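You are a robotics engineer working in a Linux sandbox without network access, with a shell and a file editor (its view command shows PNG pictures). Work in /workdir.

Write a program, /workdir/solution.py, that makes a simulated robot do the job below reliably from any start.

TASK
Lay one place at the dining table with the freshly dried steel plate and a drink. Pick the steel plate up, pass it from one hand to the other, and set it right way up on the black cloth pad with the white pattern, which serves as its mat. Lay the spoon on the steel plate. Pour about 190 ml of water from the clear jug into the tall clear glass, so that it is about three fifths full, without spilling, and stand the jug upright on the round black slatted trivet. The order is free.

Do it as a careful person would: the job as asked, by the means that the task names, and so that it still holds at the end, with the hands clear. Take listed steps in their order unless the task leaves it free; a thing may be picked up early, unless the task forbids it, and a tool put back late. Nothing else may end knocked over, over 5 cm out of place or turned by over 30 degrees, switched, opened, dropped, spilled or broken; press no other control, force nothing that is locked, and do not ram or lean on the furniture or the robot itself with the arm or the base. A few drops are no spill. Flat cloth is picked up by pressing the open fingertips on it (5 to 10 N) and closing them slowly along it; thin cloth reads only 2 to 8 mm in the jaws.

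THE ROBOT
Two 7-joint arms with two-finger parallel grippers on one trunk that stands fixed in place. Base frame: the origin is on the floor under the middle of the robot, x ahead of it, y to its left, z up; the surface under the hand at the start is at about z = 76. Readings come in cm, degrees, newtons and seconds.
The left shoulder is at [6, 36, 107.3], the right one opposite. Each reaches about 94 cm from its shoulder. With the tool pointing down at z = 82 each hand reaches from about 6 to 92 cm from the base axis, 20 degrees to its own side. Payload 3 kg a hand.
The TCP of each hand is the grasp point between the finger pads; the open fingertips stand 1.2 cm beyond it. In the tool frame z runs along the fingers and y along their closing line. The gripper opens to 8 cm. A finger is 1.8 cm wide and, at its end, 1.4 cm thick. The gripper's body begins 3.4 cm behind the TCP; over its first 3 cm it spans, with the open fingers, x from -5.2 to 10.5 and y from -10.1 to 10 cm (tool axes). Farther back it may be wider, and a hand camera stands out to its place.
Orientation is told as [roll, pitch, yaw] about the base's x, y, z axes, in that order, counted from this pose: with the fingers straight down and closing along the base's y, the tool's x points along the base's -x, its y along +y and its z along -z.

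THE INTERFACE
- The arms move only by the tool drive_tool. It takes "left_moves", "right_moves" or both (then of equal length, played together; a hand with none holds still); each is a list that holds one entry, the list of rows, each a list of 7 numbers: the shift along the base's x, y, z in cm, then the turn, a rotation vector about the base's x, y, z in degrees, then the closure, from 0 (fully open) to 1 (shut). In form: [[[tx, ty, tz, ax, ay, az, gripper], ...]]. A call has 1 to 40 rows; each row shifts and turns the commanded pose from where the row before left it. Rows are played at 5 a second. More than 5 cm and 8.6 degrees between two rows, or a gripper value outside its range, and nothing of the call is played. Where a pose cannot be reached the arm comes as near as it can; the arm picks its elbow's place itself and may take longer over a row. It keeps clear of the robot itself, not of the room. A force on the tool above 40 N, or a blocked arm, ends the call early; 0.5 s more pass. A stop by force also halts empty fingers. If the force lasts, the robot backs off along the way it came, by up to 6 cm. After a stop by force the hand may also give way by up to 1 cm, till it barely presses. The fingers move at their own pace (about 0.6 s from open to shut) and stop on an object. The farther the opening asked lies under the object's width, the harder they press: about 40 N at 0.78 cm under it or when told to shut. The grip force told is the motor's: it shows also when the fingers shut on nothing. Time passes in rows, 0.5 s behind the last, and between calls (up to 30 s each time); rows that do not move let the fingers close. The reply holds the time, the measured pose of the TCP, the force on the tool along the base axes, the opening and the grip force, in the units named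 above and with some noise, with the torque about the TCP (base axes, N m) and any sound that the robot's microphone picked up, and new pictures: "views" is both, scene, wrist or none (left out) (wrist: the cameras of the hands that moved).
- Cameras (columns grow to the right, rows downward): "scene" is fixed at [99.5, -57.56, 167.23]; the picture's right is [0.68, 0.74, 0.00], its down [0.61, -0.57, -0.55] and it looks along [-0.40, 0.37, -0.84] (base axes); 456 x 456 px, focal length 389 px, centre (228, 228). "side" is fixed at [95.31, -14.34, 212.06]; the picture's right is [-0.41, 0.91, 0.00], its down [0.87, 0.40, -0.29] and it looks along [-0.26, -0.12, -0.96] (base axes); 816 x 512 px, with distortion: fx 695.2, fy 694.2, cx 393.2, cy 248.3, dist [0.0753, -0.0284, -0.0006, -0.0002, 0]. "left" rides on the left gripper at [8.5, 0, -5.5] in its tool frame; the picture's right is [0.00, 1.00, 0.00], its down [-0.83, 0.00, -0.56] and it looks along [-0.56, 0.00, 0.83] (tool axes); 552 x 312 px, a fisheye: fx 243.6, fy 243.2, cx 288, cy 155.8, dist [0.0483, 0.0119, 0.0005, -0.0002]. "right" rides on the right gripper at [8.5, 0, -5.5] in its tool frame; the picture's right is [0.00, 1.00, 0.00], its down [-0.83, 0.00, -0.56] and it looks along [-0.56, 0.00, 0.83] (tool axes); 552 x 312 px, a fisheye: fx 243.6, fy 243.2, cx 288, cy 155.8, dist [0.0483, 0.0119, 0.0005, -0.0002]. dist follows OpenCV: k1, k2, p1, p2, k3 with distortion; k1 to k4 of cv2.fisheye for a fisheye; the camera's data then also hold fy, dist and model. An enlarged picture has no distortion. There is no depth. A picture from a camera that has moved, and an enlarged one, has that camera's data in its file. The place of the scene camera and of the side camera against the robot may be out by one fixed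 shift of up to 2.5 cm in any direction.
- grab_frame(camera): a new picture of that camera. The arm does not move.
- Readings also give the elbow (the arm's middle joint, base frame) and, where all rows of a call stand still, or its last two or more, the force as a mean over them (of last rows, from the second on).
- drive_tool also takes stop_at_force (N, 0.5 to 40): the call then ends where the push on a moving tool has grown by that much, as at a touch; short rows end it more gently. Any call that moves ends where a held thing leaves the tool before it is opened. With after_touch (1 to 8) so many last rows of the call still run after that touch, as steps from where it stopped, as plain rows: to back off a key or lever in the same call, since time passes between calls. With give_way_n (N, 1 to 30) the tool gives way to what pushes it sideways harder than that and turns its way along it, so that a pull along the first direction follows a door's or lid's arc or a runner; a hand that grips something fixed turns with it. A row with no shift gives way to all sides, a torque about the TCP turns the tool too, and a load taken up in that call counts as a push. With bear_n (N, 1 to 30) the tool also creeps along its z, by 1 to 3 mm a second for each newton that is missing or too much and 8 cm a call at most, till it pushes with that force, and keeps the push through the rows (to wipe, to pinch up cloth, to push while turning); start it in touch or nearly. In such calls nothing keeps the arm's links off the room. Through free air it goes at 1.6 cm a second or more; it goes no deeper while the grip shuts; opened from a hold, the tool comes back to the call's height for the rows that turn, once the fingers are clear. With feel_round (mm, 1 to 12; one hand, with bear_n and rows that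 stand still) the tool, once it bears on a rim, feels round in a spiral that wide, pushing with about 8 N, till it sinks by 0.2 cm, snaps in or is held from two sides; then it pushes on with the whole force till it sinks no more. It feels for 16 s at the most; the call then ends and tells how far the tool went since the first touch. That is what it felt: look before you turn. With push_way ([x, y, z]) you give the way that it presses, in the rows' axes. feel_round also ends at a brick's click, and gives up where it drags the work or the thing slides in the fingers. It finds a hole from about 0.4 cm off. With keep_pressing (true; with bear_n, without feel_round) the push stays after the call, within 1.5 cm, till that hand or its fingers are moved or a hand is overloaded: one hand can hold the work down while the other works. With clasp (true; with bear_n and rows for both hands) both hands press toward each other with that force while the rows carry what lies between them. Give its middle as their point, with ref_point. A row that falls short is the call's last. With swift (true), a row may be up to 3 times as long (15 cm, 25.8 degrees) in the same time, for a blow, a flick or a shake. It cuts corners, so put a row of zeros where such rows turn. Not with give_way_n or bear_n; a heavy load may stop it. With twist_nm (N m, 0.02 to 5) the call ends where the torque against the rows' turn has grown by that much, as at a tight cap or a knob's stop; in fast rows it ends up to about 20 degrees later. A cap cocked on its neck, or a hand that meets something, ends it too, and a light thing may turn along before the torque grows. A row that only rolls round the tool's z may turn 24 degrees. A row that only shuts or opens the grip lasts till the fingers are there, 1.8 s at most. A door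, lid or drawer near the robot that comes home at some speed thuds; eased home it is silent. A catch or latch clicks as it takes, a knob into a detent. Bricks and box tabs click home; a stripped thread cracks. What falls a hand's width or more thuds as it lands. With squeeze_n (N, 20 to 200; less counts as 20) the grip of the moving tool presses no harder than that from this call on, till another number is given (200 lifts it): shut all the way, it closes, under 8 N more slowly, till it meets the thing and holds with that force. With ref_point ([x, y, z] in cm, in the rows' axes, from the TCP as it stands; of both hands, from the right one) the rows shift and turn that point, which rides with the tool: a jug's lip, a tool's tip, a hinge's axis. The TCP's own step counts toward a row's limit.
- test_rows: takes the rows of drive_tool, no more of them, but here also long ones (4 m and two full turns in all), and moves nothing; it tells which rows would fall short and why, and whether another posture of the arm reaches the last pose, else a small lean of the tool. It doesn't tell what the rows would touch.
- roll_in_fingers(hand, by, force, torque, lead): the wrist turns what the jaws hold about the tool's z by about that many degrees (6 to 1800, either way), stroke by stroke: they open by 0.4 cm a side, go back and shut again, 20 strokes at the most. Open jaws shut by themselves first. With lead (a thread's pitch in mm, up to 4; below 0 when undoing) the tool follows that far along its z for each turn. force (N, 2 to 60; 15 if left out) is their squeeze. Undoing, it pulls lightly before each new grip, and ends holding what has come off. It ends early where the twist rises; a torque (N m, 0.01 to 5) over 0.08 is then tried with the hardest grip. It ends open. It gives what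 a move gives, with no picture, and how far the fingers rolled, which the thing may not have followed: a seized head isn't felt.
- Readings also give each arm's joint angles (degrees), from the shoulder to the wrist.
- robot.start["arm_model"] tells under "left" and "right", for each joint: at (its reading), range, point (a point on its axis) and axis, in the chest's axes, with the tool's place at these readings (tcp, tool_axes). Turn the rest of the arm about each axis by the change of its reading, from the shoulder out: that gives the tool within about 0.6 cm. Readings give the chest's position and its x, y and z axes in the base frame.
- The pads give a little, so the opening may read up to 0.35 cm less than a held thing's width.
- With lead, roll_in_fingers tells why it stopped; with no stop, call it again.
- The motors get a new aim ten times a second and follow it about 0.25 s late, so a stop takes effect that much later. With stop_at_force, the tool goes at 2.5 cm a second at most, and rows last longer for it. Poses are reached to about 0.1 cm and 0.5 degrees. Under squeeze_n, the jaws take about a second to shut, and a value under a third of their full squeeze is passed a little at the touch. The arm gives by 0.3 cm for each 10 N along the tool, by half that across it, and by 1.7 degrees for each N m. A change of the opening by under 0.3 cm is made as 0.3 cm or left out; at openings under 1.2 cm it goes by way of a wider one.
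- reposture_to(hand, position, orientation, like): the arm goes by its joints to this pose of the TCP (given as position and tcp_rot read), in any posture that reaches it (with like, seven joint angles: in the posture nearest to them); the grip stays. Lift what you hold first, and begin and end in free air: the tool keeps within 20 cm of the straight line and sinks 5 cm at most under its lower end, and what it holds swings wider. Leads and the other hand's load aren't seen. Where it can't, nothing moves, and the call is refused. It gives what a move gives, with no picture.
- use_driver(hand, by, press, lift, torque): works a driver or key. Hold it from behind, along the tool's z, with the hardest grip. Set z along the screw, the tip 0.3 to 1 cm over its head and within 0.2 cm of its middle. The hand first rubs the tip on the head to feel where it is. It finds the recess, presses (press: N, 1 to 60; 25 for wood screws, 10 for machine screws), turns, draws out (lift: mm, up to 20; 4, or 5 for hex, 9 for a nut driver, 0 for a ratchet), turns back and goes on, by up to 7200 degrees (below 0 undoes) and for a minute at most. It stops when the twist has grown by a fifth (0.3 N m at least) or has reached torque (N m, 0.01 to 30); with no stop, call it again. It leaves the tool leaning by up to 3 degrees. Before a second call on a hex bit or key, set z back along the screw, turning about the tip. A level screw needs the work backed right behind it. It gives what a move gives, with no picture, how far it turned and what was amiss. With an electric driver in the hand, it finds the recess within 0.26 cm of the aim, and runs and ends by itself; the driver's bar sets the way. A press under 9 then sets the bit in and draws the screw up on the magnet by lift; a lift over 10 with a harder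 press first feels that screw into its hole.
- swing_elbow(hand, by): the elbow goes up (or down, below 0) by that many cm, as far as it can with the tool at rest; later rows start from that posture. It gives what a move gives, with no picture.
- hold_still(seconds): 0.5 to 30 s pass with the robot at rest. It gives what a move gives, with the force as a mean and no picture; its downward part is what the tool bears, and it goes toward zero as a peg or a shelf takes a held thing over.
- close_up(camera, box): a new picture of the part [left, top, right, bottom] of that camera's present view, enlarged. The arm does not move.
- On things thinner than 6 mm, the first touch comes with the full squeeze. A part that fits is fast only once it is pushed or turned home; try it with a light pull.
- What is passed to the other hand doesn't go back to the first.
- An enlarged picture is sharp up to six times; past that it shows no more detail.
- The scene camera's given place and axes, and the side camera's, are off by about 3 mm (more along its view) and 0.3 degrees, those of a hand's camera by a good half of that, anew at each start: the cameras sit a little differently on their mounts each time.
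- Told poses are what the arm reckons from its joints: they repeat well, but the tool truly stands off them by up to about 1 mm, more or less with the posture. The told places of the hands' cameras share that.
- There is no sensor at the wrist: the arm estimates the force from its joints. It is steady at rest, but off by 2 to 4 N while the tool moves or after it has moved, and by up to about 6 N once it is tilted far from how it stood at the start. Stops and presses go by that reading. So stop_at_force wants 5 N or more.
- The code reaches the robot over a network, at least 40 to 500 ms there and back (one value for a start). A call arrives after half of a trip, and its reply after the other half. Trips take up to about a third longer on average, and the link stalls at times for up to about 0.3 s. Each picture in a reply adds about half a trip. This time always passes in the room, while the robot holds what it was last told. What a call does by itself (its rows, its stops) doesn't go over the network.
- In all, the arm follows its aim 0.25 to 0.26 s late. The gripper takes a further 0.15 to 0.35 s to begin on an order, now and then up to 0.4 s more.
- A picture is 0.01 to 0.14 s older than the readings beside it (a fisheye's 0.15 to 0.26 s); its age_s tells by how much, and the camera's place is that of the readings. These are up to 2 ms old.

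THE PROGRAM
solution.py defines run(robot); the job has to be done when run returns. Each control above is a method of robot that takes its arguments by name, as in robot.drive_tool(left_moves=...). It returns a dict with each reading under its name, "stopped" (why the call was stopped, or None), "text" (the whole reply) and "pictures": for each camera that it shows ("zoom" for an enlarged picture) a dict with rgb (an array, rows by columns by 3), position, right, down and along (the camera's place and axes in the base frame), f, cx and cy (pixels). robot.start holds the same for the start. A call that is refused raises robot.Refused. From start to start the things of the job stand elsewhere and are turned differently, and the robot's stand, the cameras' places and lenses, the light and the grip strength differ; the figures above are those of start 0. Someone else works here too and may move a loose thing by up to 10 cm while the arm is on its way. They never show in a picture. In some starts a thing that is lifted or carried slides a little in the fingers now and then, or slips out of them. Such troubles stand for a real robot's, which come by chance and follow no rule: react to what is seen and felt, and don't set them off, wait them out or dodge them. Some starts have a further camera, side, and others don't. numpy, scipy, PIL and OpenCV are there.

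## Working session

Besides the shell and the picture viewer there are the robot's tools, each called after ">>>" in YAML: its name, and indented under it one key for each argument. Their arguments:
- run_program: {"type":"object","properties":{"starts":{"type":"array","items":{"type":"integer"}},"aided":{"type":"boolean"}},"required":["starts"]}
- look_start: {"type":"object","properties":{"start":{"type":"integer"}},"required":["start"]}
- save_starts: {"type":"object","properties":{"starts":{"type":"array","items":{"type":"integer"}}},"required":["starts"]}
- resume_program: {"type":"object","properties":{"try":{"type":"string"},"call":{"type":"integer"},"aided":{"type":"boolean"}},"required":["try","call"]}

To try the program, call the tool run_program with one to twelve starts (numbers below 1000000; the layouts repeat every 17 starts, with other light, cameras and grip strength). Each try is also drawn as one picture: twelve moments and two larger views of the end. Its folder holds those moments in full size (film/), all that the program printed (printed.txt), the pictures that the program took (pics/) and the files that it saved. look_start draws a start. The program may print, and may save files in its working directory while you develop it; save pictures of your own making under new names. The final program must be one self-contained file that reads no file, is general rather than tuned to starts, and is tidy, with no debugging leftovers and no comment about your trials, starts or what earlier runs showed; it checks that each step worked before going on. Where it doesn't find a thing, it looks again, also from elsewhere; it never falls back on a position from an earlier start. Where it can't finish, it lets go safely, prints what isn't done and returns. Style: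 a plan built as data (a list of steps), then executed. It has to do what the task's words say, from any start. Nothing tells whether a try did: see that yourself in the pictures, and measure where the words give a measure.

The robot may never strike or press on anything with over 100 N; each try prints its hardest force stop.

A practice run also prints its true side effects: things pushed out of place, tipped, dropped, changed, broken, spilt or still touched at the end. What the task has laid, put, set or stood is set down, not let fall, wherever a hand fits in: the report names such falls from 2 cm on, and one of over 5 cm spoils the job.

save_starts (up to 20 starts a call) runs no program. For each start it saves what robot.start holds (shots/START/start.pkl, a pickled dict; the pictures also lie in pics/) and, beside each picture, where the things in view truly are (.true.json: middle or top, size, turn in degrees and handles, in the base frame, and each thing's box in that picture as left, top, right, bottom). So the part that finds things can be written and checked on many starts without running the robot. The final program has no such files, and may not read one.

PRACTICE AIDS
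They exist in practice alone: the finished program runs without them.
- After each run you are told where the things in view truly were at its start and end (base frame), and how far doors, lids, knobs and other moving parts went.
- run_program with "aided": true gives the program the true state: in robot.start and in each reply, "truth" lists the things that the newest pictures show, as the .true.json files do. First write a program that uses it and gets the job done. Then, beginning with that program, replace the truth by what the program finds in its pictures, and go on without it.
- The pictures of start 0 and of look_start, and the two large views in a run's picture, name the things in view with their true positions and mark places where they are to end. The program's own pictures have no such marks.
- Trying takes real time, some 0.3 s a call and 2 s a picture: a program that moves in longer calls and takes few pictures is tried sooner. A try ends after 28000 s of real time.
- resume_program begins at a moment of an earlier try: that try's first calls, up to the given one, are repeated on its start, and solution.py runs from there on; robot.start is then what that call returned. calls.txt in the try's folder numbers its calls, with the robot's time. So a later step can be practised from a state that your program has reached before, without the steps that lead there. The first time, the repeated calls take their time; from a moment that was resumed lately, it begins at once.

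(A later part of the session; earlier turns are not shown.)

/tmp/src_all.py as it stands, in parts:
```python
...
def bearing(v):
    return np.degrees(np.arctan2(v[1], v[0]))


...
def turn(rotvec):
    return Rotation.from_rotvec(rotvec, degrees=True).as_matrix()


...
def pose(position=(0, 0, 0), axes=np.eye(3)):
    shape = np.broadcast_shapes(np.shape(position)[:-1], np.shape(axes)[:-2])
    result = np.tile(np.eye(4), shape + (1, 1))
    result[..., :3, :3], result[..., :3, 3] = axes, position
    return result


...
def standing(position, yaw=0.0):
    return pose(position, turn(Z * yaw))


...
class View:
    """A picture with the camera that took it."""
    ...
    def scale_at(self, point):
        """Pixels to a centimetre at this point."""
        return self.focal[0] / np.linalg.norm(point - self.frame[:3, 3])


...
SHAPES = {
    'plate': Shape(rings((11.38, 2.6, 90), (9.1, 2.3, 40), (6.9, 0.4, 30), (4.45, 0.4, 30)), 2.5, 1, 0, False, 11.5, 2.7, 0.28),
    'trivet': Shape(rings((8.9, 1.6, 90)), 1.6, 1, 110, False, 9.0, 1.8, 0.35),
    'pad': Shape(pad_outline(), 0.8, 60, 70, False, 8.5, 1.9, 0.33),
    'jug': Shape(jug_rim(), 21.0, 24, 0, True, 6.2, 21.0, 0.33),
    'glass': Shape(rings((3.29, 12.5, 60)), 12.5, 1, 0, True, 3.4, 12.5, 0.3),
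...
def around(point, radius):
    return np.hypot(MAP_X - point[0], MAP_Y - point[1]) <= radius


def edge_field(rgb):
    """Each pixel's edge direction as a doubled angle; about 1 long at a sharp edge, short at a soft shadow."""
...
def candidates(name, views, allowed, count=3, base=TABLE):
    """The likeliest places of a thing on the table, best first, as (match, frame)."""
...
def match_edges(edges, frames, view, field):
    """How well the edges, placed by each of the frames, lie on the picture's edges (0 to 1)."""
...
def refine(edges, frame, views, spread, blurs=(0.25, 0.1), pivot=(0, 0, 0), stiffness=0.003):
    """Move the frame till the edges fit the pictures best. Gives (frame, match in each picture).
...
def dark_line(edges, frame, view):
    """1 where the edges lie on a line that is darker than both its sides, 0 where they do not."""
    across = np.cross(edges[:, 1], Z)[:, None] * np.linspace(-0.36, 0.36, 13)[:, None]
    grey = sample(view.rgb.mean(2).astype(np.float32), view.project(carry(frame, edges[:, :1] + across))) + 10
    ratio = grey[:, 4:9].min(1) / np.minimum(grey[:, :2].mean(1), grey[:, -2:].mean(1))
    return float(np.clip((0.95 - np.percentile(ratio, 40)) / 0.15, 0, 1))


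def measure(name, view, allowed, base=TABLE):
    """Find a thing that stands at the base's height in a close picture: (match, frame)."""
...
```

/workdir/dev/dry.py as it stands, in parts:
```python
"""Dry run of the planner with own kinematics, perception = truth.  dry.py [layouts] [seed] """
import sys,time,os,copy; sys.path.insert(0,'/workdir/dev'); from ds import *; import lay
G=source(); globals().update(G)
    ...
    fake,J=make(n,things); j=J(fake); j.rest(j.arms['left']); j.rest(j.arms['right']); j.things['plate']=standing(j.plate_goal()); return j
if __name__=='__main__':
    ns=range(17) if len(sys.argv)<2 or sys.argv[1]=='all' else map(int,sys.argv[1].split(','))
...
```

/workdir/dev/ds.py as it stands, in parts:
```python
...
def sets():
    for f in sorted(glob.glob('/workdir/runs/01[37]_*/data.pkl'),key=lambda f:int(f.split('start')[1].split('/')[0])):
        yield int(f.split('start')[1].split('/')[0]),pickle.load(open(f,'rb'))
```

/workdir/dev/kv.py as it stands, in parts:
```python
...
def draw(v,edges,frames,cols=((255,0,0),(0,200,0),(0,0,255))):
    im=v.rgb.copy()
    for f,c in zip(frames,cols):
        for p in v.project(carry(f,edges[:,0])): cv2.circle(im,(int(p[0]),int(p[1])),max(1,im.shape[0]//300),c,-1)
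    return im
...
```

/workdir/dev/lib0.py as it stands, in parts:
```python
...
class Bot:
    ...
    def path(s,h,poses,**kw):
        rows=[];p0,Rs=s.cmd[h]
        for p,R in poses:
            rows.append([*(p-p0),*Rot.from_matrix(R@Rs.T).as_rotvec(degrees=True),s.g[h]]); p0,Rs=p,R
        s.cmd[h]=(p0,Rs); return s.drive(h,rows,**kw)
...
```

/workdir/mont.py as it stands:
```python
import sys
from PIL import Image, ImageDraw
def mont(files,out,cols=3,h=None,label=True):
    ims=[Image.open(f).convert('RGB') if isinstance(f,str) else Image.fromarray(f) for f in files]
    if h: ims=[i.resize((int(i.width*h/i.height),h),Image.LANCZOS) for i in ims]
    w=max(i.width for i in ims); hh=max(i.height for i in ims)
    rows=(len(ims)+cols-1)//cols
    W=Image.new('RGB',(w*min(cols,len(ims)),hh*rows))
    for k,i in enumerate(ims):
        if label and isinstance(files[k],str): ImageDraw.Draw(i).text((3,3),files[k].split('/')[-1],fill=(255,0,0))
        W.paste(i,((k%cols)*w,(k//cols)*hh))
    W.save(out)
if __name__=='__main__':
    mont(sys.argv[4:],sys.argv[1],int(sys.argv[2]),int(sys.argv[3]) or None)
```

```bash
cd /workdir; for s in 9 12 16; do echo "### $s"; sed -n '/== pick_plate/,/== pass_plate/p' runs/027_start$s/log.txt | cut -c1-200; done; echo; sed -n '/== pick_jug/,$p' runs/027_start9/log.txt | head -90 | cut -c1-180; sed -n '/== pour/,/== stand/p' runs/027_start14/log.txt | head -30 | cut -c1-180
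```

```text
### 9
[36] == pick_plate t 46.2 cpu 9
[40]  measure plate 0.59 [ 53.7 -43.2  76. ] yaw 0 err [0.  0.3] yaw 0.0 true z 77.4 tilt 0
[41]   grip right 0.2 w 6.4 F 0.2 [-1.4  0.6 -0.1] z 111.8
[44]  way the plate right (260, 1) merit 11.6 of 21 [-37.  -9.  13. 127.  11.  64. -19.]
[47]   refine [0.37] shift [-0.1 -0.1  0. ] turn [0. 0. 0.]
[49]   grip right 1 w 0.0 F 9.8 [-0.6  3.   2.9] z 78.1
[49] TROUBLE the fingers missed the wall of the plate
[51]   grip right 0.4 w 4.8 F 0.1 [0.  1.8 3.6] z 78.1
[54]   grip right 0 w 8.01 F 0.0 [-2.4  1.4  0.8] z 107.9
[54] == pick_plate t 78.6 cpu 9
[58]  measure plate 0.54 [ 58.8 -41.5  76. ] yaw 0 err [-0.   0.3] yaw 0.0 true z 77.4 tilt 0
[62]  measure plate 0.54 [ 58.7 -41.5  76. ] yaw 0 err [-0.1  0.3] yaw 0.0 true z 77.4 tilt 0
[63]   grip right 0.2 w 6.4 F 0.0 [-0.3 -0.1  0.6] z 111.8
[66]  way the plate right (280, 1) merit 11.0 of 24 [-34.   5.  16. 110.   6.  68. -30.]
[69]   refine [0.3] shift [ 0.1 -0.1  0. ] turn [0. 0. 0.]
[71]   grip right 1 w 2.53 F 17.1 [-1.5  0.8  1.8] z 78.0
[75]   grip right 1 w 0.33 F 30.6 [-0.8  2.1  0.8] z 81.2
[76]   held plate right err(tool) [ 0.5  0.1 -0.1] w 0.31 tilt 16/16 yaw -80/-159.0
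[78]   refine [0.17] shift [-1.  -0.   0.6] turn [-0.2 -0.2 -0. ]
[78]   refine [0.28] shift [ 0.1  0.4 -1.5] turn [ 0.2 -9.7  0. ]
[78]   refine [0.29] shift [-0.1  0.3  0.2] turn [ 0.2  0.1 -0. ]
[78]   refine [0.13] shift [-0.   0.5  0.3] turn [-0.9  1.1  0. ]
[78]   refine [0.11] shift [ 0.3 -0.1  0. ] turn [-0.  -0.2 -0. ]
[78]   refine [0.1] shift [-0.5  0.   0.3] turn [-0.9  0.2  0. ]
[78]  in hand plate True w 0.31 err [-0.2  0.1  0.3] tilt 15.9/16 yaw -80/-159.0
[78] == pass_plate t 110.2 cpu 12
### 12
[36] == pick_plate t 42.9 cpu 9
[40]  measure plate 0.57 [ 45.9 -38.   76. ] yaw 0 err [-0.1  0. ] yaw 0.0 true z 77.4 tilt 0
[41]   grip right 0.2 w 6.41 F 0.0 [2.8 0.3 1.1] z 111.8
[44]  way the plate right (260, 1) merit 11.4 of 13 [ 15. -30. -32. 143.  -9.  64.  -0.]
[47]   refine [0.38] shift [-0.  0.  0.] turn [0. 0. 0.]
[48]   text drive_tool ["stopped in row 19 (right hand): the force on the tool changed by as much as was asked; the commanded pose now lies on the row's line, as far along as the tool got"]
[48] TROUBLE the right hand was stopped: stopped in row 19 (right hand): the force on the tool changed by as much as was asked; the commanded pose now lies on the row's line, as far along as the tool 
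[50]   grip right 0.4 w 4.82 F 0.5 [ 2.  -0.5  3.6] z 79.1
[53]   grip right 0 w 7.99 F 0.1 [2.5 0.5 0.5] z 108.0
[53] == pick_plate t 69.4 cpu 10
[57]  measure plate 0.53 [ 53.1 -42.8  76. ] yaw 0 err [-0.2 -0. ] yaw 0.0 true z 77.4 tilt 0
[61]  measure plate 0.54 [ 53.2 -42.8  76. ] yaw 0 err [-0.1 -0. ] yaw 0.0 true z 77.4 tilt 0
[62]   grip right 0.2 w 6.41 F 0.1 [1.4 1.1 0.3] z 111.8
[65]  way the plate right (280, 1) merit 11.0 of 15 [  9.  -4. -30. 121.   6.  67. -33.]
[68]   refine [0.33] shift [0.1 0.1 0. ] turn [0. 0. 0.]
[70]   grip right 1 w 2.63 F 17.7 [2.1 0.3 0.9] z 78.1
[74]   grip right 1 w 0.43 F 44.6 [ 1.6  0.3 -0.6] z 81.2
[75]   held plate right err(tool) [ 0.3 -0.6  0.3] w 0.43 tilt 16/11 yaw -80/-87.0
[77]   refine [0.15] shift [-0.8 -0.   0. ] turn [ 1.4  0.6 -0. ]
[77]   refine [0.28] shift [-0.2  0.2 -1. ] turn [-0.5 -4.7  0. ]
[77]   refine [0.28] shift [-0.4  0.2  0.7] turn [-0.5  5.2 -0. ]
[77]   refine [0.11] shift [-0.3  0.1  0.8] turn [-0.3  4.2  0. ]
[77]   refine [0.1] shift [ 0.2 -0.  -0.4] turn [-0.2 -0.5  0. ]
[77]   refine [0.09] shift [-0.4  0.2  0.5] turn [-0.4  2.3  0. ]
[77]  in hand plate True w 0.43 err [-0.1  0.   0. ] tilt 10.8/11 yaw -80/-87.0
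[77] == pass_plate t 101.8 cpu 12
### 16
[36] == pick_plate t 42.3 cpu 9
[40]  measure plate 0.58 [ 54.2 -40.9  76. ] yaw 0 err [-0.2  0.1] yaw 0.0 true z 77.4 tilt 0
[41]   grip right 0.2 w 6.4 F 0.1 [-0.2  0.1  0.5] z 111.8
[44]  way the plate right (260, 1) merit 11.6 of 23 [-35. -10.  14. 128.  12.  64. -17.]
[47]   refine [0.4] shift [ 0.1 -0.1  0. ] turn [0. 0. 0.]
[49]   grip right 1 w 0.0 F 14.8 [0.9 0.4 2.9] z 78.0
[49] TROUBLE the fingers missed the wall of the plate
[51]   grip right 0.4 w 4.83 F 0.1 [ 0.6 -0.1  2.2] z 78.0
[54]   grip right 0 w 8.0 F 0.1 [-0.1 -1.9 -1. ] z 108.0
[54] == pick_plate t 73.5 cpu 10
[58]  measure plate 0.55 [ 59.1 -37.2  76. ] yaw 0 err [-0.2  0.1] yaw 0.0 true z 77.4 tilt 0
[62]  measure plate 0.54 [ 59.2 -37.1  76. ] yaw 0 err [-0.1  0.2] yaw 0.0 true z 77.4 tilt 0
[63]   grip right 0.2 w 6.4 F 0.0 [ 0.  -0.4 -0.4] z 111.7
[66]  way the plate right (280, 1) merit 11.0 of 20 [-37.   4.  23. 112.   6.  68. -26.]
[69]   refine [0.32] shift [ 0.1 -0.   0. ] turn [0. 0. 0.]
[71]   grip right 1 w 2.68 F 16.2 [ 0.2 -0.9  2.6] z 78.0
[75]   grip right 1 w 0.46 F 29.4 [ 0.2 -2.   0.8] z 81.3
[76]   held plate right err(tool) [-0.5  0.2 -0.3] w 0.4 tilt 16/17 yaw -80/16.0
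[78]   refine [0.16] shift [-0.8 -0.1  0.3] turn [ 0.5  1.  -0. ]
[78]   refine [0.16] shift [-0.6 -0.9 -0.3] turn [-0.3 -1.  -0. ]
[78]   refine [0.3] shift [-0.1 -0.6 -0.2] turn [ 0.4 -0.8 -0. ]
[78]   refine [0.3] shift [-0.2 -0.6  1.5] turn [0.3 9.  0. ]
[78]   refine [0.1] shift [ 0.  -0.  -0.2] turn [ 0.1  0.2 -0. ]
[78]   refine [0.12] shift [-0.3 -0.2 -0.1] turn [-0.3 -0.8  0. ]
[78]  in hand plate True w 0.4 err [-0.2 -0.   0.1] tilt 17.1/17 yaw -80/16.0
[78] == pass_plate t 104.1 cpu 12

[152] == pick_jug t 242.0 cpu 25
[156]  measure glass 0.53 [ 86.4 -30.9  76. ] yaw 0 err [0.  0.2] yaw 0.0 true z 82.3 tilt 0
[160]  measure trivet 0.64 [ 78.9 -15.8  76. ] yaw 0 err [-0.1  0.2] yaw 0.0 true z 76.9 tilt 0
[164]  measure jug 0.61 [ 77.9 -49.9  76. ] yaw -93 err [-0.1  0.3] yaw -3.0 true z 86.5 tilt 0
[169]  way turn the jug right -45 merit 10.1 of 3 [ -21.   41.    8.   53.   -5.   86. -102.]
[170]   grip right 0.35 w 5.15 F 0.0 [-0.3  0.1  1. ] z 110.5
[172]   refine [0.44] shift [ 0.2 -0.1  0. ] turn [0.  0.  0.8]
[174]   grip right 1 w 2.2 F 31.1 [ 0.4 -1.   1.3] z 94.6
[176]   grip right 0.35 w 5.21 F 0.0 [0.5 0.3 0.3] z 94.5
[179]   grip right 0 w 8.01 F 0.2 [-0.8  1.4  1.1] z 108.0
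[183]  measure jug 0.57 [ 77.6 -50.   76. ] yaw -132 err [0.1 0.1] yaw 4.9 true z 86.5 tilt 0
[188]  way the jug's handle right (0, 1, 24) merit 75.7 of 1 [  12.   -1.  -21.  131. -144.   46.   63.]
[189]   grip right 0.75 w 1.98 F 0.0 [1.5 0.9 5. ] z 112.8
[191]   refine [0.52] shift [ 0.4 -0.3  0. ] turn [ 0.   0.  -1.8]
[195]   refine [0.32] shift [-0.6 -0.3  0. ] turn [ 0.  0. -0.]
[197]   grip right 0 w 6.58 F 0.1 [1.8 0.3 1. ] z 88.8
[198]   held jug right err(tool) [-0.2  0.4 -0.1] w 6.58 tilt 5/3 yaw -130/-129.0
[199] == pour t 340.2 cpu 31
[203]  measure glass 0.00 [ 79.4 -26.5  76. ] yaw 0 err [-7.   4.6] yaw 0.0 true z 82.3 tilt 0
[219]  measure glass 0.00 [57.5 -7.8 76. ] yaw 0 err [-28.9  23.3] yaw 0.0 true z 82.3 tilt 0
[223]  measure glass 0.00 [75.8 15.8 76. ] yaw 0 err [-10.6  46.9] yaw 0.0 true z 82.3 tilt 0
[223] TROUBLE the glass was not found
[226] == pour t 370.7 cpu 33
[230]  measure glass 0.00 [ 79.4 -26.3  76. ] yaw 0 err [-7.   4.8] yaw 0.0 true z 82.3 tilt 0
[246]  measure glass 0.00 [ 41.7 -36.6  76. ] yaw 0 err [-44.7  -5.5] yaw 0.0 true z 82.3 tilt 0
[250]  measure glass 0.00 [45.8 -3.6 76. ] yaw 0 err [-40.6  27.5] yaw 0.0 true z 82.3 tilt 0
[250] TROUBLE the glass was not found
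[253] == pour t 398.6 cpu 34
[257]  measure glass 0.00 [ 79.4 -26.4  76. ] yaw 0 err [-7.   4.7] yaw 0.0 true z 82.3 tilt 0
[273]  measure glass 0.00 [ 43.  -27.8  76. ] yaw 0 err [-43.4   3.3] yaw 0.0 true z 82.3 tilt 0
[277]  measure glass 0.00 [43.3 -3.6 76. ] yaw 0 err [-43.1  27.5] yaw 0.0 true z 82.3 tilt 0
[277] TROUBLE the glass was not found
[280] == put_jug_back t 425.9 cpu 36
[284]  lower 0 merit 10.4
[295]   grip right 0.75 w 1.96 F 0.0 [ 1.3 -0.3  3.8] z 88.4
[298]   grip right 0 w 8.01 F 0.1 [ 0.8 -1.3  3.3] z 108.3
[300] == pick_jug t 461.2 cpu 36
[304]  measure glass 0.53 [ 86.5 -30.9  76. ] yaw 0 err [0.1 0.2] yaw 0.0 true z 82.3 tilt 0
[308]  measure trivet 0.64 [ 78.9 -15.8  76. ] yaw 0 err [-0.1  0.2] yaw 0.0 true z 76.9 tilt 0
[312]  measure jug 0.58 [ 78.  -49.9  76. ] yaw -127 err [0.1 0.1] yaw 3.4 true z 86.5 tilt 0
[317]  way turn the jug right -15 merit 10.8 of 3 [-13.  28.  -5.  74.   3.  78. -72.]
[318]   grip right 0.35 w 5.19 F 0.1 [-0.6  1.   0.9] z 110.5
[320]   refine [0.45] shift [ 0.  -0.1  0. ] turn [ 0.   0.  -1.8]
[322]   grip right 1 w 2.2 F 31.0 [-2.   1.6  1.1] z 94.5
[324]   grip right 0.35 w 5.21 F 0.1 [-0.5 -0.1  0.1] z 94.5
[327]   grip right 0 w 8.01 F 0.1 [-0.6  1.3  0. ] z 108.0
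[331]  measure jug 0.49 [ 78. -50.  76.] yaw -95 err [0.2 0.1] yaw 46.8 true z 86.5 tilt 0
[336]  way the jug's handle right (0, 1, 24) merit 68.7 of 1 [-96.  35.  82. 116. 144.  26.  87.]
[337]   grip right 0.75 w 2.05 F 0.1 [-0.8  1.1  3.8] z 112.8
[339]   refine [0.35] shift [ 0.4 -0.3  0. ] turn [ 0.   0.  -0.1]
[340]   text drive_tool ["stopped in row 36 (right hand): the force on the tool changed by as much as was asked; the commanded pose now lies on the row's line, as far along as the 
[340] TROUBLE the right hand was stopped: stopped in row 36 (right hand): the force on the tool changed by as much as was asked; the commanded pose now lies on the row's line, as f
[342]   grip right 0.75 w 2.05 F 0.0 [0.2 1.2 5.8] z 96.0
[345]   grip right 0 w 8.01 F 0.0 [-0.9  3.1  4.6] z 108.0
[345] == pick_jug t 538.9 cpu 42
[349]  measure glass 0.53 [ 86.4 -30.9  76. ] yaw 0 err [0.  0.2] yaw 0.0 true z 82.3 tilt 0
[353]  measure trivet 0.64 [ 78.9 -15.8  76. ] yaw 0 err [-0.1  0.2] yaw 0.0 true z 76.9 tilt 0
[357]  measure jug 0.57 [ 77.7 -49.7  76. ] yaw -144 err [-0.1  0.3] yaw -1.2 true z 86.5 tilt 0
[362]  way the jug's handle right (0, 1, 24) merit 79.0 of 1 [  -6.    0.    4.  131. -124.   57.   52.]
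[363]   grip right 0.75 w 2.05 F 0.0 [ 0.7 -0.5  2.8] z 112.8
[365]   refine [0.51] shift [0.4 0.  0. ] turn [ 0.   0.  -0.6]
[369]   refine [0.35] shift [-0.1  0.4  0. ] turn [0. 0. 0.]
[371]   grip right 0 w 6.38 F 0.0 [ 1.7 -1.1  0.9] z 88.8
[372]   text drive_tool ['stopped in row 4 (right hand): the force on the tool passed its limit at 40 N (the readings are from after the stop); the commanded pose is now the measur
[372] TROUBLE the right hand was stopped: stopped in row 4 (right hand): the force on the tool passed its limit at 40 N (the readings are from after the stop); the commanded pose i
[375] == pour t 599.0 cpu 48
[379]  measure glass 0.00 [ 79.4 -26.3  76. ] yaw 0 err [-7.   4.8] yaw 0.0 true z 82.3 tilt 0
[395]  measure glass 0.00 [41.2 -5.8 76. ] yaw 0 err [-45.2  25.3] yaw 0.0 true z 82.3 tilt 0
[399]  measure glass 0.00 [ 42.9 -40.4  76. ] yaw 0 err [-43.5  -9.3] yaw 0.0 true z 82.3 tilt 0
[399] TROUBLE the glass was not found
[402] == pour t 630.3 cpu 50
[406]  measure glass 0.00 [ 79.4 -26.3  76. ] yaw 0 err [-7.   4.8] yaw 0.0 true z 82.3 tilt 0
[422]  measure glass 0.00 [56.  -4.4 76. ] yaw 0 err [-30.4  26.7] yaw 0.0 true z 82.3 tilt 0
[426]  measure glass 0.00 [ 43.4 -26.2  76. ] yaw 0 err [-43.    4.9] yaw 0.0 true z 82.3 tilt 0
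[426] TROUBLE the glass was not found
[429] == pour t 659.2 cpu 51
[433]  measure glass 0.00 [ 79.4 -26.4  76. ] yaw 0 err [-7.   4.7] yaw 0.0 true z 82.3 tilt 0
[449]  measure glass 0.00 [ 42.2 -38.1  76. ] yaw 0 err [-44.2  -7. ] yaw 0.0 true z 82.3 tilt 0
[453]  measure glass 0.00 [43.8 -3.3 76. ] yaw 0 err [-42.6  27.8] yaw 0.0 true z 82.3 tilt 0
[453] TROUBLE the glass was not found
[456] == put_jug_back t 688.2 cpu 53
[460]  lower 0 merit 11.9
[471]   grip right 0.75 w 2.02 F 0.1 [ 1.5 -1.5  4.3] z 88.5
[474]   grip right 0 w 8.01 F 0.1 [ 2.6 -1.2  2.9] z 108.2
[476] == pick_jug t 723.5 cpu 53
[480]  measure glass 0.53 [ 86.4 -30.9  76. ] yaw 0 err [0.  0.2] yaw 0.0 true z 82.3 tilt 0
[484]  measure trivet 0.64 [ 78.9 -15.8  76. ] yaw 0 err [-0.1  0.2] yaw 0.0 true z 76.9 tilt 0
[488]  measure jug 0.58 [ 78.1 -49.9  76. ] yaw -145 err [-0.   0.2] yaw -0.6 true z 86.5 tilt 0
[493]  way the jug's handle right (0, 1, 14) merit 79.0 of 1 [ -13.    9.   16.  137. -126.   70.   61.]
[494]   grip right 0.75 w 2.0 F 0.0 [ 1.7 -1.1  2.6] z 102.8
[177] == pour t 291.0 cpu 29
[181]  measure glass 0.00 [ 75.3 -26.5  76. ] yaw 0 err [-3.8  9.2] yaw 0.0 true z 82.3 tilt 0
[205]  measure glass 0.00 [78.5  0.2 76. ] yaw 0 err [-0.6 35.9] yaw 0.0 true z 82.3 tilt 0
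[205] TROUBLE the glass was not found
[208] == pour t 329.9 cpu 30
[212]  measure glass 0.60 [ 79.1 -35.5  76. ] yaw 0 err [-0.   0.2] yaw 0.0 true z 82.3 tilt 0
[220]  way watch the glass left (280, 60, 36, 0) merit 23.9 of 29 [ 11.  61.  44.  52. -12.  52. -47.]
[222]   refine [0.36] shift [-0.   0.2  0. ] turn [0. 0. 0.]
[225]   refine [0.38] shift [-0.2  0.5  0.2] turn [-0.1  1.3 -1.1]
[225]  in hand jug True w 6.64 err [ 0.  -0.5 -0.2] tilt 42.5/42 yaw 179/174.0
[226]   held jug right err(tool) [-0.2 -0.1 -0.4] w 6.64 tilt 42/42 yaw 179/174.0
[227]   refine [0.36] shift [-0.   0.2  0. ] turn [0. 0. 0.]
[273]  water None tilt 70.7/71
[277]  water None tilt 73.2/73
[281]  water 56 tilt 75.9/76
[285]  water 113 tilt 77.6/78
[289]  water 166 tilt 79.4/79
[293]  water 187 tilt 79.9/80
[296]  water 185 tilt 44.0/44
[299] == stand_jug t 448.0 cpu 33
```

```bash
cd /workdir && ls runs/027_start9/pics | grep -E "^(18[0-9]|20[0-9]|33[0-9])" ; ls runs/027_start14/pics | grep -E "^(18[0-9]|21[0-2])"; python mont.py /tmp/v/a.png 5 400 runs/027_start9/pics/{203,331,183}*.png runs/027_start14/pics/{181,212}*.png; cat runs/027_start9/pics/203*.json | head -40 | tr -d '\n '
```

```text
182_zoom.json
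182_zoom.png
186_zoom.json
186_zoom.png
204_zoom.json
204_zoom.pngTraceback (most recent call last):
  File "/workdir/mont.py", line 14, in <module>
    mont(sys.argv[4:],sys.argv[1],int(sys.argv[2]),int(sys.argv[3]) or None)
    ~~~~^^^^^^^^^^^^^^^^^^^^^^^^^^^^^^^^^^^^^^^^^^^^^^^^^^^^^^^^^^^^^^^^^^^^
  File "/workdir/mont.py", line 4, in mont
    ims=[Image.open(f).convert('RGB') if isinstance(f,str) else Image.fromarray(f) for f in files]
         ~~~~~~~~~~^^^
    fp = builtins.open(filename, "rb")
FileNotFoundError: [Errno 2] No such file or directory: 'runs/027_start9/pics/203*.png'
cat: 'runs/027_start9/pics/203*.json': No such file or directory
```

View /tmp/v/a.png

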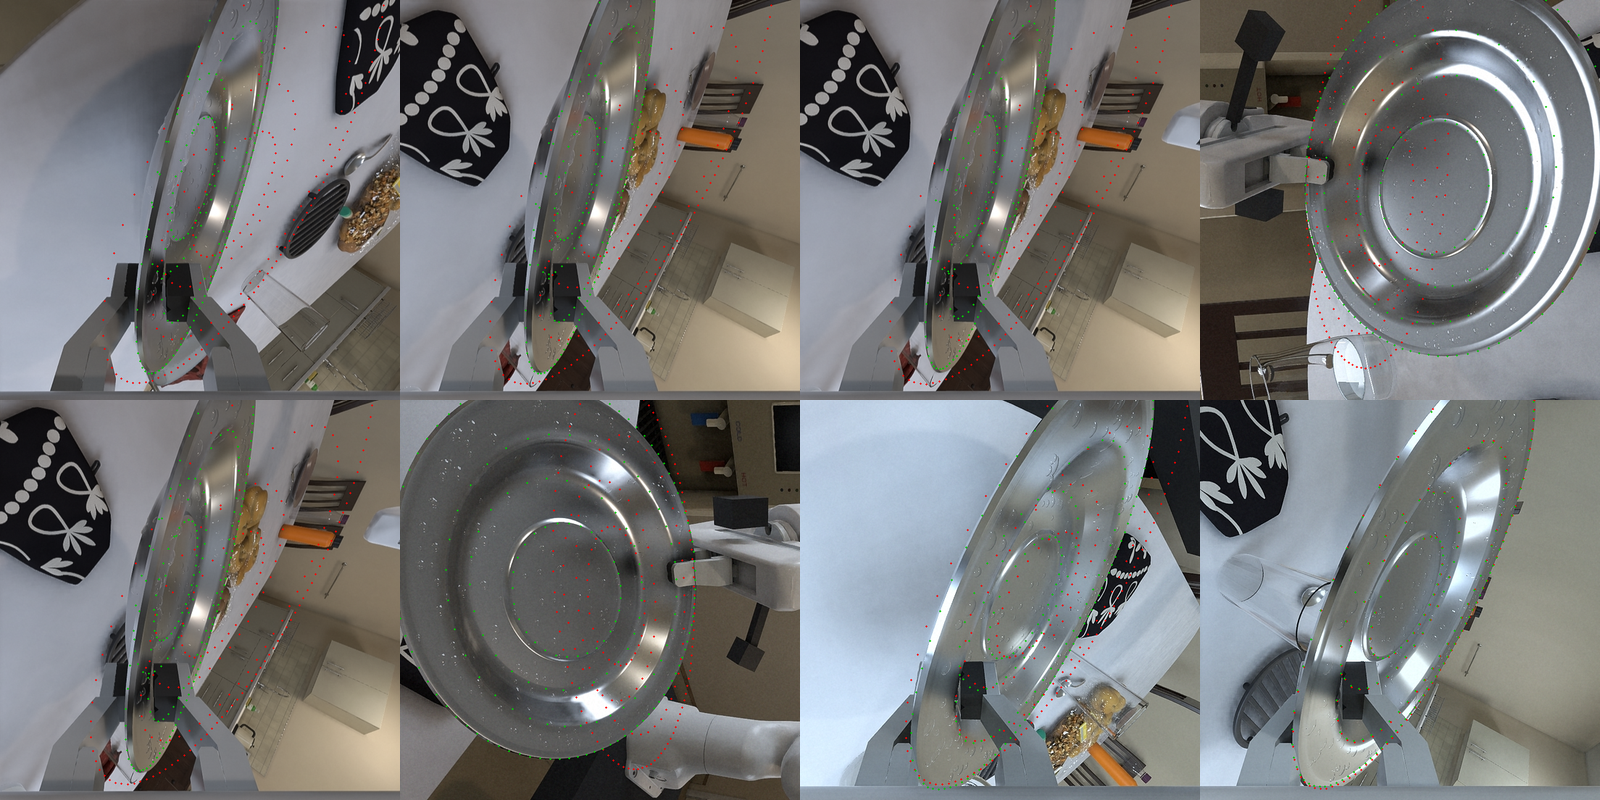

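```bash
cd /workdir && ls runs/027_start9/pics | grep png | tr '\n' ' ' | cut -c1-900; echo; ls runs/027_start14/pics | grep png| tr '\n' ' '; sed -n '178,184p' runs/027_start14/calls.txt; ls runs/027_start9/pics | wc -l
```

```text
000_left.png 000_right.png 000_scene.png 000_side.png 007_right.png 012_left.png 016_right.png 021_left.png 028_zoom.png 033_zoom.png 038_zoom.png 043_zoom.png 048_zoom.png 056_zoom.png 070_zoom.png 075_zoom.png 083_zoom.png 095_zoom.png 099_zoom.png 106_zoom.png 108_zoom.png 121_zoom.png 124_zoom.png 126_zoom.png 146_zoom.png 151_zoom.png 159_zoom.png 169_zoom.png 182_zoom.png 186_zoom.png 191_zoom.png 195_zoom.png 204_zoom.png 216_zoom.png 225_zoom.png 230_zoom.png 239_zoom.png 243_left.png 247_left.png 252_left.png 256_zoom.png 260_zoom.png 267_zoom.png 272_left.png 276_left.png 280_left.png 284_zoom.png 288_zoom.png 296_zoom.png 300_left.png 304_left.png 308_left.png 312_zoom.png 317_zoom.png 345_zoom.png 350_zoom.png 354_zoom.png 362_zoom.png 374_zoom.png 383_zoom.png 393_zoom.png 397_zoom.png 402_zoom.png 410_zoom.png 415_zoom.png 425_zoom.png 429_left.png 434_left.png 438_left.png

000_left.png 000_right.png 000_scene.png 000_side.png 007_right.png 012_left.png 016_right.png 021_left.png 028_zoom.png 033_zoom.png 038_zoom.png 043_zoom.png 047_zoom.png 056_zoom.png 068_zoom.png 072_zoom.png 079_zoom.png 081_zoom.png 095_zoom.png 097_zoom.png 100_zoom.png 121_zoom.png 125_zoom.png 133_zoom.png 144_zoom.png 157_zoom.png 162_zoom.png 166_zoom.png 170_zoom.png 179_zoom.png 192_zoom.png 201_zoom.png 206_zoom.png 215_zoom.png 219_left.png 223_left.png 228_left.png 232_left.png 236_left.png 241_zoom.png 248_zoom.png 259_zoom.png 262_zoom.png 264_zoom.png 266_zoom.png 270_zoom.png 275_zoom.png 279_zoom.png 283_zoom.png 287_zoom.png 292_zoom.png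 296_zoom.png 300_zoom.png 304_zoom.png 308_zoom.png 313_zoom.png 317_zoom.png 321_zoom.png 325_zoom.png 330_zoom.png 334_zoom.png 337_zoom.png 345_zoom.png 359_zoom.png 383_zoom.png 387_zoom.png 389_zoom.png 178 293.7 s reposture_to
179 294.4 s drive_tool
180 295.5 s hold_still
181 295.6 s close_up
182 297.8 s reposture_to
183 298.6 s drive_tool
184 299.6 s hold_still
310
```

```bash
cd /workdir && python mont.py /tmp/v/a.png 5 380 runs/027_start9/pics/{239,383,216}_zoom.png runs/027_start14/pics/{215,248}_zoom.png; cat runs/027_start9/pics/239_zoom.json | tr -d '\n '; echo;  cat runs/027_start14/pics/215_zoom.json | tr -d '\n '; echo; cat runs/027_start14/pics/248_zoom.json | tr -d '\n '
```

```text
{"position":[56.43,-5.99,119.02],"right":[0.6379,0.7701,-0.0025],"down":[0.3612,-0.2963,0.8842],"along":[0.6802,-0.5649,-0.4672],"f":1405.2,"cx":275.8,"cy":555.4,"age_s":0.224}
{"position":[51.21,-8.48,119.01],"right":[0.7015,0.7127,0.0018],"down":[0.3301,-0.3273,0.8853],"along":[0.6316,-0.6204,-0.4649],"f":1389.3,"cx":279.0,"cy":552.1,"age_s":0.217}
{"position":[71.95,2.64,119.01],"right":[0.9833,0.182,0.0068],"down":[0.0788,-0.4589,0.885],"along":[0.1643,-0.8697,-0.4655],"f":1405.2,"cx":287.8,"cy":555.4,"age_s":0.207}
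```

View /tmp/v/a.png

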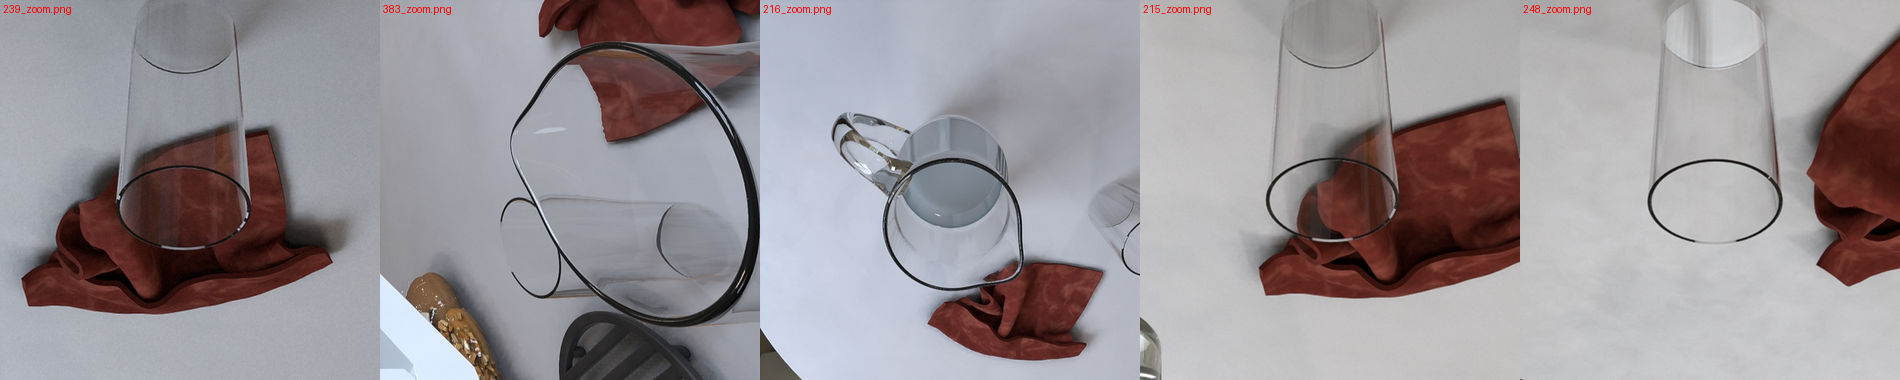

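```bash
cd /workdir && cat > dev/t_yaw.py <<'EOF'
import sys; sys.path.insert(0,'/workdir/dev'); from kv import *
import json; from PIL import Image
np.set_printoptions(suppress=True,precision=2,linewidth=220)
def load(f):
    d=json.load(open(f+'.json')); d['rgb']=np.array(Image.open(f+'.png').convert('RGB')); return View(d)
if __name__=='__main__':
    v=load('runs/027_start9/pics/374_zoom'); E=SHAPES['jug'].edges
    al=around((78,-50),12); print(candidates('jug',[v],al,2))
    m,F=measure('jug',v,al); print(m,F[:3,3],bearing(F[:3,0]))
    fld=edge_field(v.rgb); sc=v.scale_at(F[:3,3]+21*Z); fb=cv2.GaussianBlur(fld,(0,0),.15*sc)
    ys=np.arange(-180,180,6); print(np.c_[ys,match_edges(E,standing(F[:3,3],0)@pose(axes=turn(ys[:,None]*Z)),v,fb)].T)
    F2,m=refine(E,standing(F[:3,3],-142),[v],(.3,.3,0,0,0,8)); print(m,F2[:3,3],bearing(F2[:3,0]))
    for f,p in (('027_start9/pics/239_zoom',(86.4,-30.9,76)),('027_start14/pics/215_zoom',(79.1,-35.5,76))):
        g=load('runs/'+f); G_,m=refine(SHAPES['glass'].edges,standing(p),[g],(.3,.3,0,0,0,0)); print(m,G_[:3,3],dark_line(SHAPES['glass'].edges,G_,g))
    mont([draw(v,E,[F,F2])],'/tmp/v/a.png',1,600)
EOF
python dev/t_yaw.py
```

```text
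[(0.5543624758720398, array([[ -0.  ,   1.  ,   0.  ,  78.  ],
       [ -1.  ,  -0.  ,   0.  , -50.25],
       [  0.  ,   0.  ,   1.  ,  76.  ],
       [  0.  ,   0.  ,   0.  ,   1.  ]])), (0.22999359667301178, array([[  0.26,  -0.97,   0.  ,  71.75],
       [  0.97,   0.26,   0.  , -42.5 ],
       [  0.  ,   0.  ,   1.  ,  76.  ],
       [  0.  ,   0.  ,   0.  ,   1.  ]]))]
0.4906485028439494 [ 77.98 -50.02  76.  ] -95.17208094631445
[[-180.   -174.   -168.   -162.   -156.   -150.   -144.   -138.   -132.   -126.   -120.   -114.   -108.   -102.    -96.    -90.    -84.    -78.    -72.    -66.    -60.    -54.    -48.    -42.    -36.    -30.    -24.
   -18.    -12.     -6.      0.      6.     12.     18.     24.     30.     36.     42.     48.     54.     60.     66.     72.     78.     84.     90.     96.    102.    108.    114.    120.    126.    132.    138.
   144.    150.    156.    162.    168.    174.  ]
 [   0.32    0.34    0.36    0.36    0.37    0.41    0.46    0.49    0.47    0.43    0.42    0.41    0.4     0.4     0.4     0.4     0.4     0.4     0.39    0.39    0.38    0.38    0.39    0.4     0.4     0.39    0.38
     0.37    0.36    0.34    0.34    0.33    0.32    0.32    0.33    0.32    0.32    0.32    0.31    0.31    0.31    0.31    0.31    0.3     0.3     0.3     0.3     0.3     0.3     0.3     0.3     0.3     0.3     0.3
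     0.3     0.31    0.32    0.32    0.3     0.3 ]]
[0.5945189049619862] [ 77.71 -49.82  76.  ] -142.19425356514944
[0.5034739777909856] [ 86.32 -31.24  76.  ] 1.0
[0.5329681619607014] [ 78.86 -35.59  76.  ] 1.0
```

View /tmp/v/a.png

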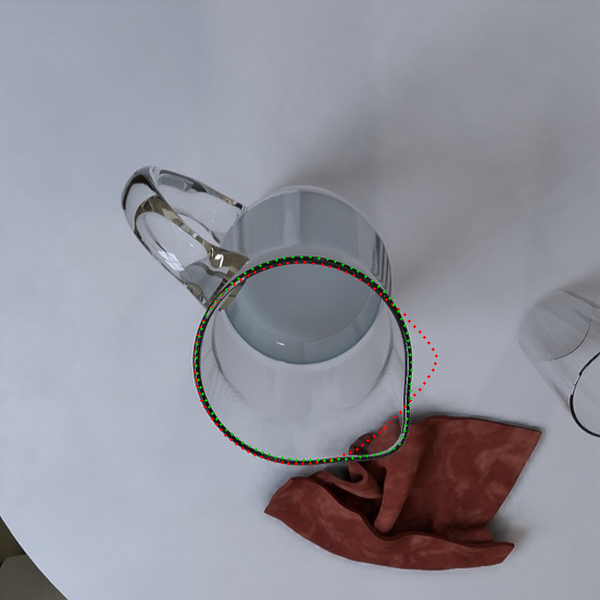

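```bash
cd /workdir && ls dev; cat dev/ds.py; cat dev/t_meas.py 2>/dev/null | head -40
```

```text
__pycache__
build.sh
chair.py
collect.py
d.sh
dry.py
ds.py
ed.py
harness.py
kv.py
kw.py
l.sh
lay.py
lib0.py
null.py
ov.py
p.sh
rect.py
t_droop.py
t_handle.py
t_see.py
t_water.py
t_yaw.py
world.pkl
x_arm.py
x_jug.py
x_spoon.py
import glob,pickle,sys,numpy as np
sys.path.insert(0,'/workdir'); 
def source():
    src=''.join(open(f).read() for f in sorted(glob.glob('/workdir/src/[a-z]_*.py')))
    src=src.replace("        return [Option(merit[i]","        DBG.append(dict(locals())) if DBG is not None and len(DBG) else 0\n        return [Option(merit[i]")
    open('/tmp/src_all.py','w').write(src)
    ns={'DBG':[]}; exec(compile(src,'/tmp/src_all.py','exec'),ns); return ns
def sets():
    for f in sorted(glob.glob('/workdir/runs/01[37]_*/data.pkl'),key=lambda f:int(f.split('start')[1].split('/')[0])):
        yield int(f.split('start')[1].split('/')[0]),pickle.load(open(f,'rb'))
```

```bash
cd /workdir && cat dev/t_see.py; python - <<'EOF'
import sys; sys.path.insert(0,'/workdir/dev'); from ds import *
for n,d in sets():
    print(n,[t for t,p,_,_ in d]); 
    if n>1: break
print([n for n,d in sets()])
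EOF
```

```text
import sys,time; sys.path.insert(0,'dev'); from ds import *; from mont import mont
globals().update(source())
N={'plate':'steel plate','trivet':'trivet','pad':'pot holder','jug':'water jug','glass':'tall glass','spoon':'spoon'}
def tf(T,n):
    o=T[N[n]]; yaw=o.get('yaw',0); return vec(*o['centre'][:2],76)-(2.2*heading(yaw) if n=='jug' else 0),yaw
if __name__=='__main__':
  for n,d in sets():
    T=d[-1][2]; views=[View(p) for t,p,_,_ in d if t.startswith('survey_')]; t0=time.time(); s='%2d '%n
    top,cl=table_top(views)
    for name in N:
        c=candidates(name,views,top,2); P,yaw=tf(T,name)
        s+='%s %.2f/%.2f e%.1f%s| '%(name[:3],c[0][0],c[1][0],gap(c[0][1][:3,3],P),' y%d'%wrap(bearing(c[0][1][:3,0])-yaw) if name in('jug','spoon') else '')
    print(s,len(cl),'%.1fs'%(time.time()-t0))
    s='     '
    for name in N:
      for t,p,_,_ in d:
        if t=='look_'+N[name] or (t=='near_spoon' and name=='spoon'):
            P,yaw=tf(T,name); m,f=measure(name,View(p),P,8); s+='%s %.2f %+.1f%+.1f%s| '%(name[:3],m,*(f[:2,3]-P[:2]),' y%.1f'%wrap(bearing(f[:3,0])-yaw) if name in('jug','spoon') else '')
    print(s)
0 ['start_scene', 'start_right', 'start_left', 'start_side', 'survey_left', 'surveyz_left', 'surveyz_left', 'survey_right', 'surveyz_right', 'surveyz_right', 'survey_left', 'surveyz_left', 'surveyz_left', 'survey_right', 'surveyz_right', 'surveyz_right', 'look_steel plate', 'look_water jug', 'look_tall glass', 'look_trivet', 'look_pot holder', 'look_spoon', 'end_scene']
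1 ['start_scene', 'start_right', 'start_left', 'start_side', 'survey_left', 'surveyz_left', 'surveyz_left', 'survey_right', 'surveyz_right', 'surveyz_right', 'survey_left', 'surveyz_left', 'surveyz_left', 'survey_right', 'surveyz_right', 'surveyz_right', 'look_steel plate', 'look_water jug', 'look_tall glass', 'look_trivet', 'look_pot holder', 'look_spoon', 'near_spoon', 'end_scene']
2 ['start_scene', 'start_right', 'start_left', 'start_side', 'survey_left', 'surveyz_left', 'surveyz_left', 'survey_right', 'surveyz_right', 'surveyz_right', 'survey_left', 'surveyz_left', 'surveyz_left', 'survey_right', 'surveyz_right', 'surveyz_right', 'look_steel plate', 'look_water jug', 'look_tall glass', 'look_trivet', 'look_pot holder', 'look_spoon', 'near_spoon', 'end_scene']
[0, 1, 2, 3, 4, 5, 6, 7, 8, 9, 10, 11, 12, 13, 14, 15, 16, 23, 25]
```

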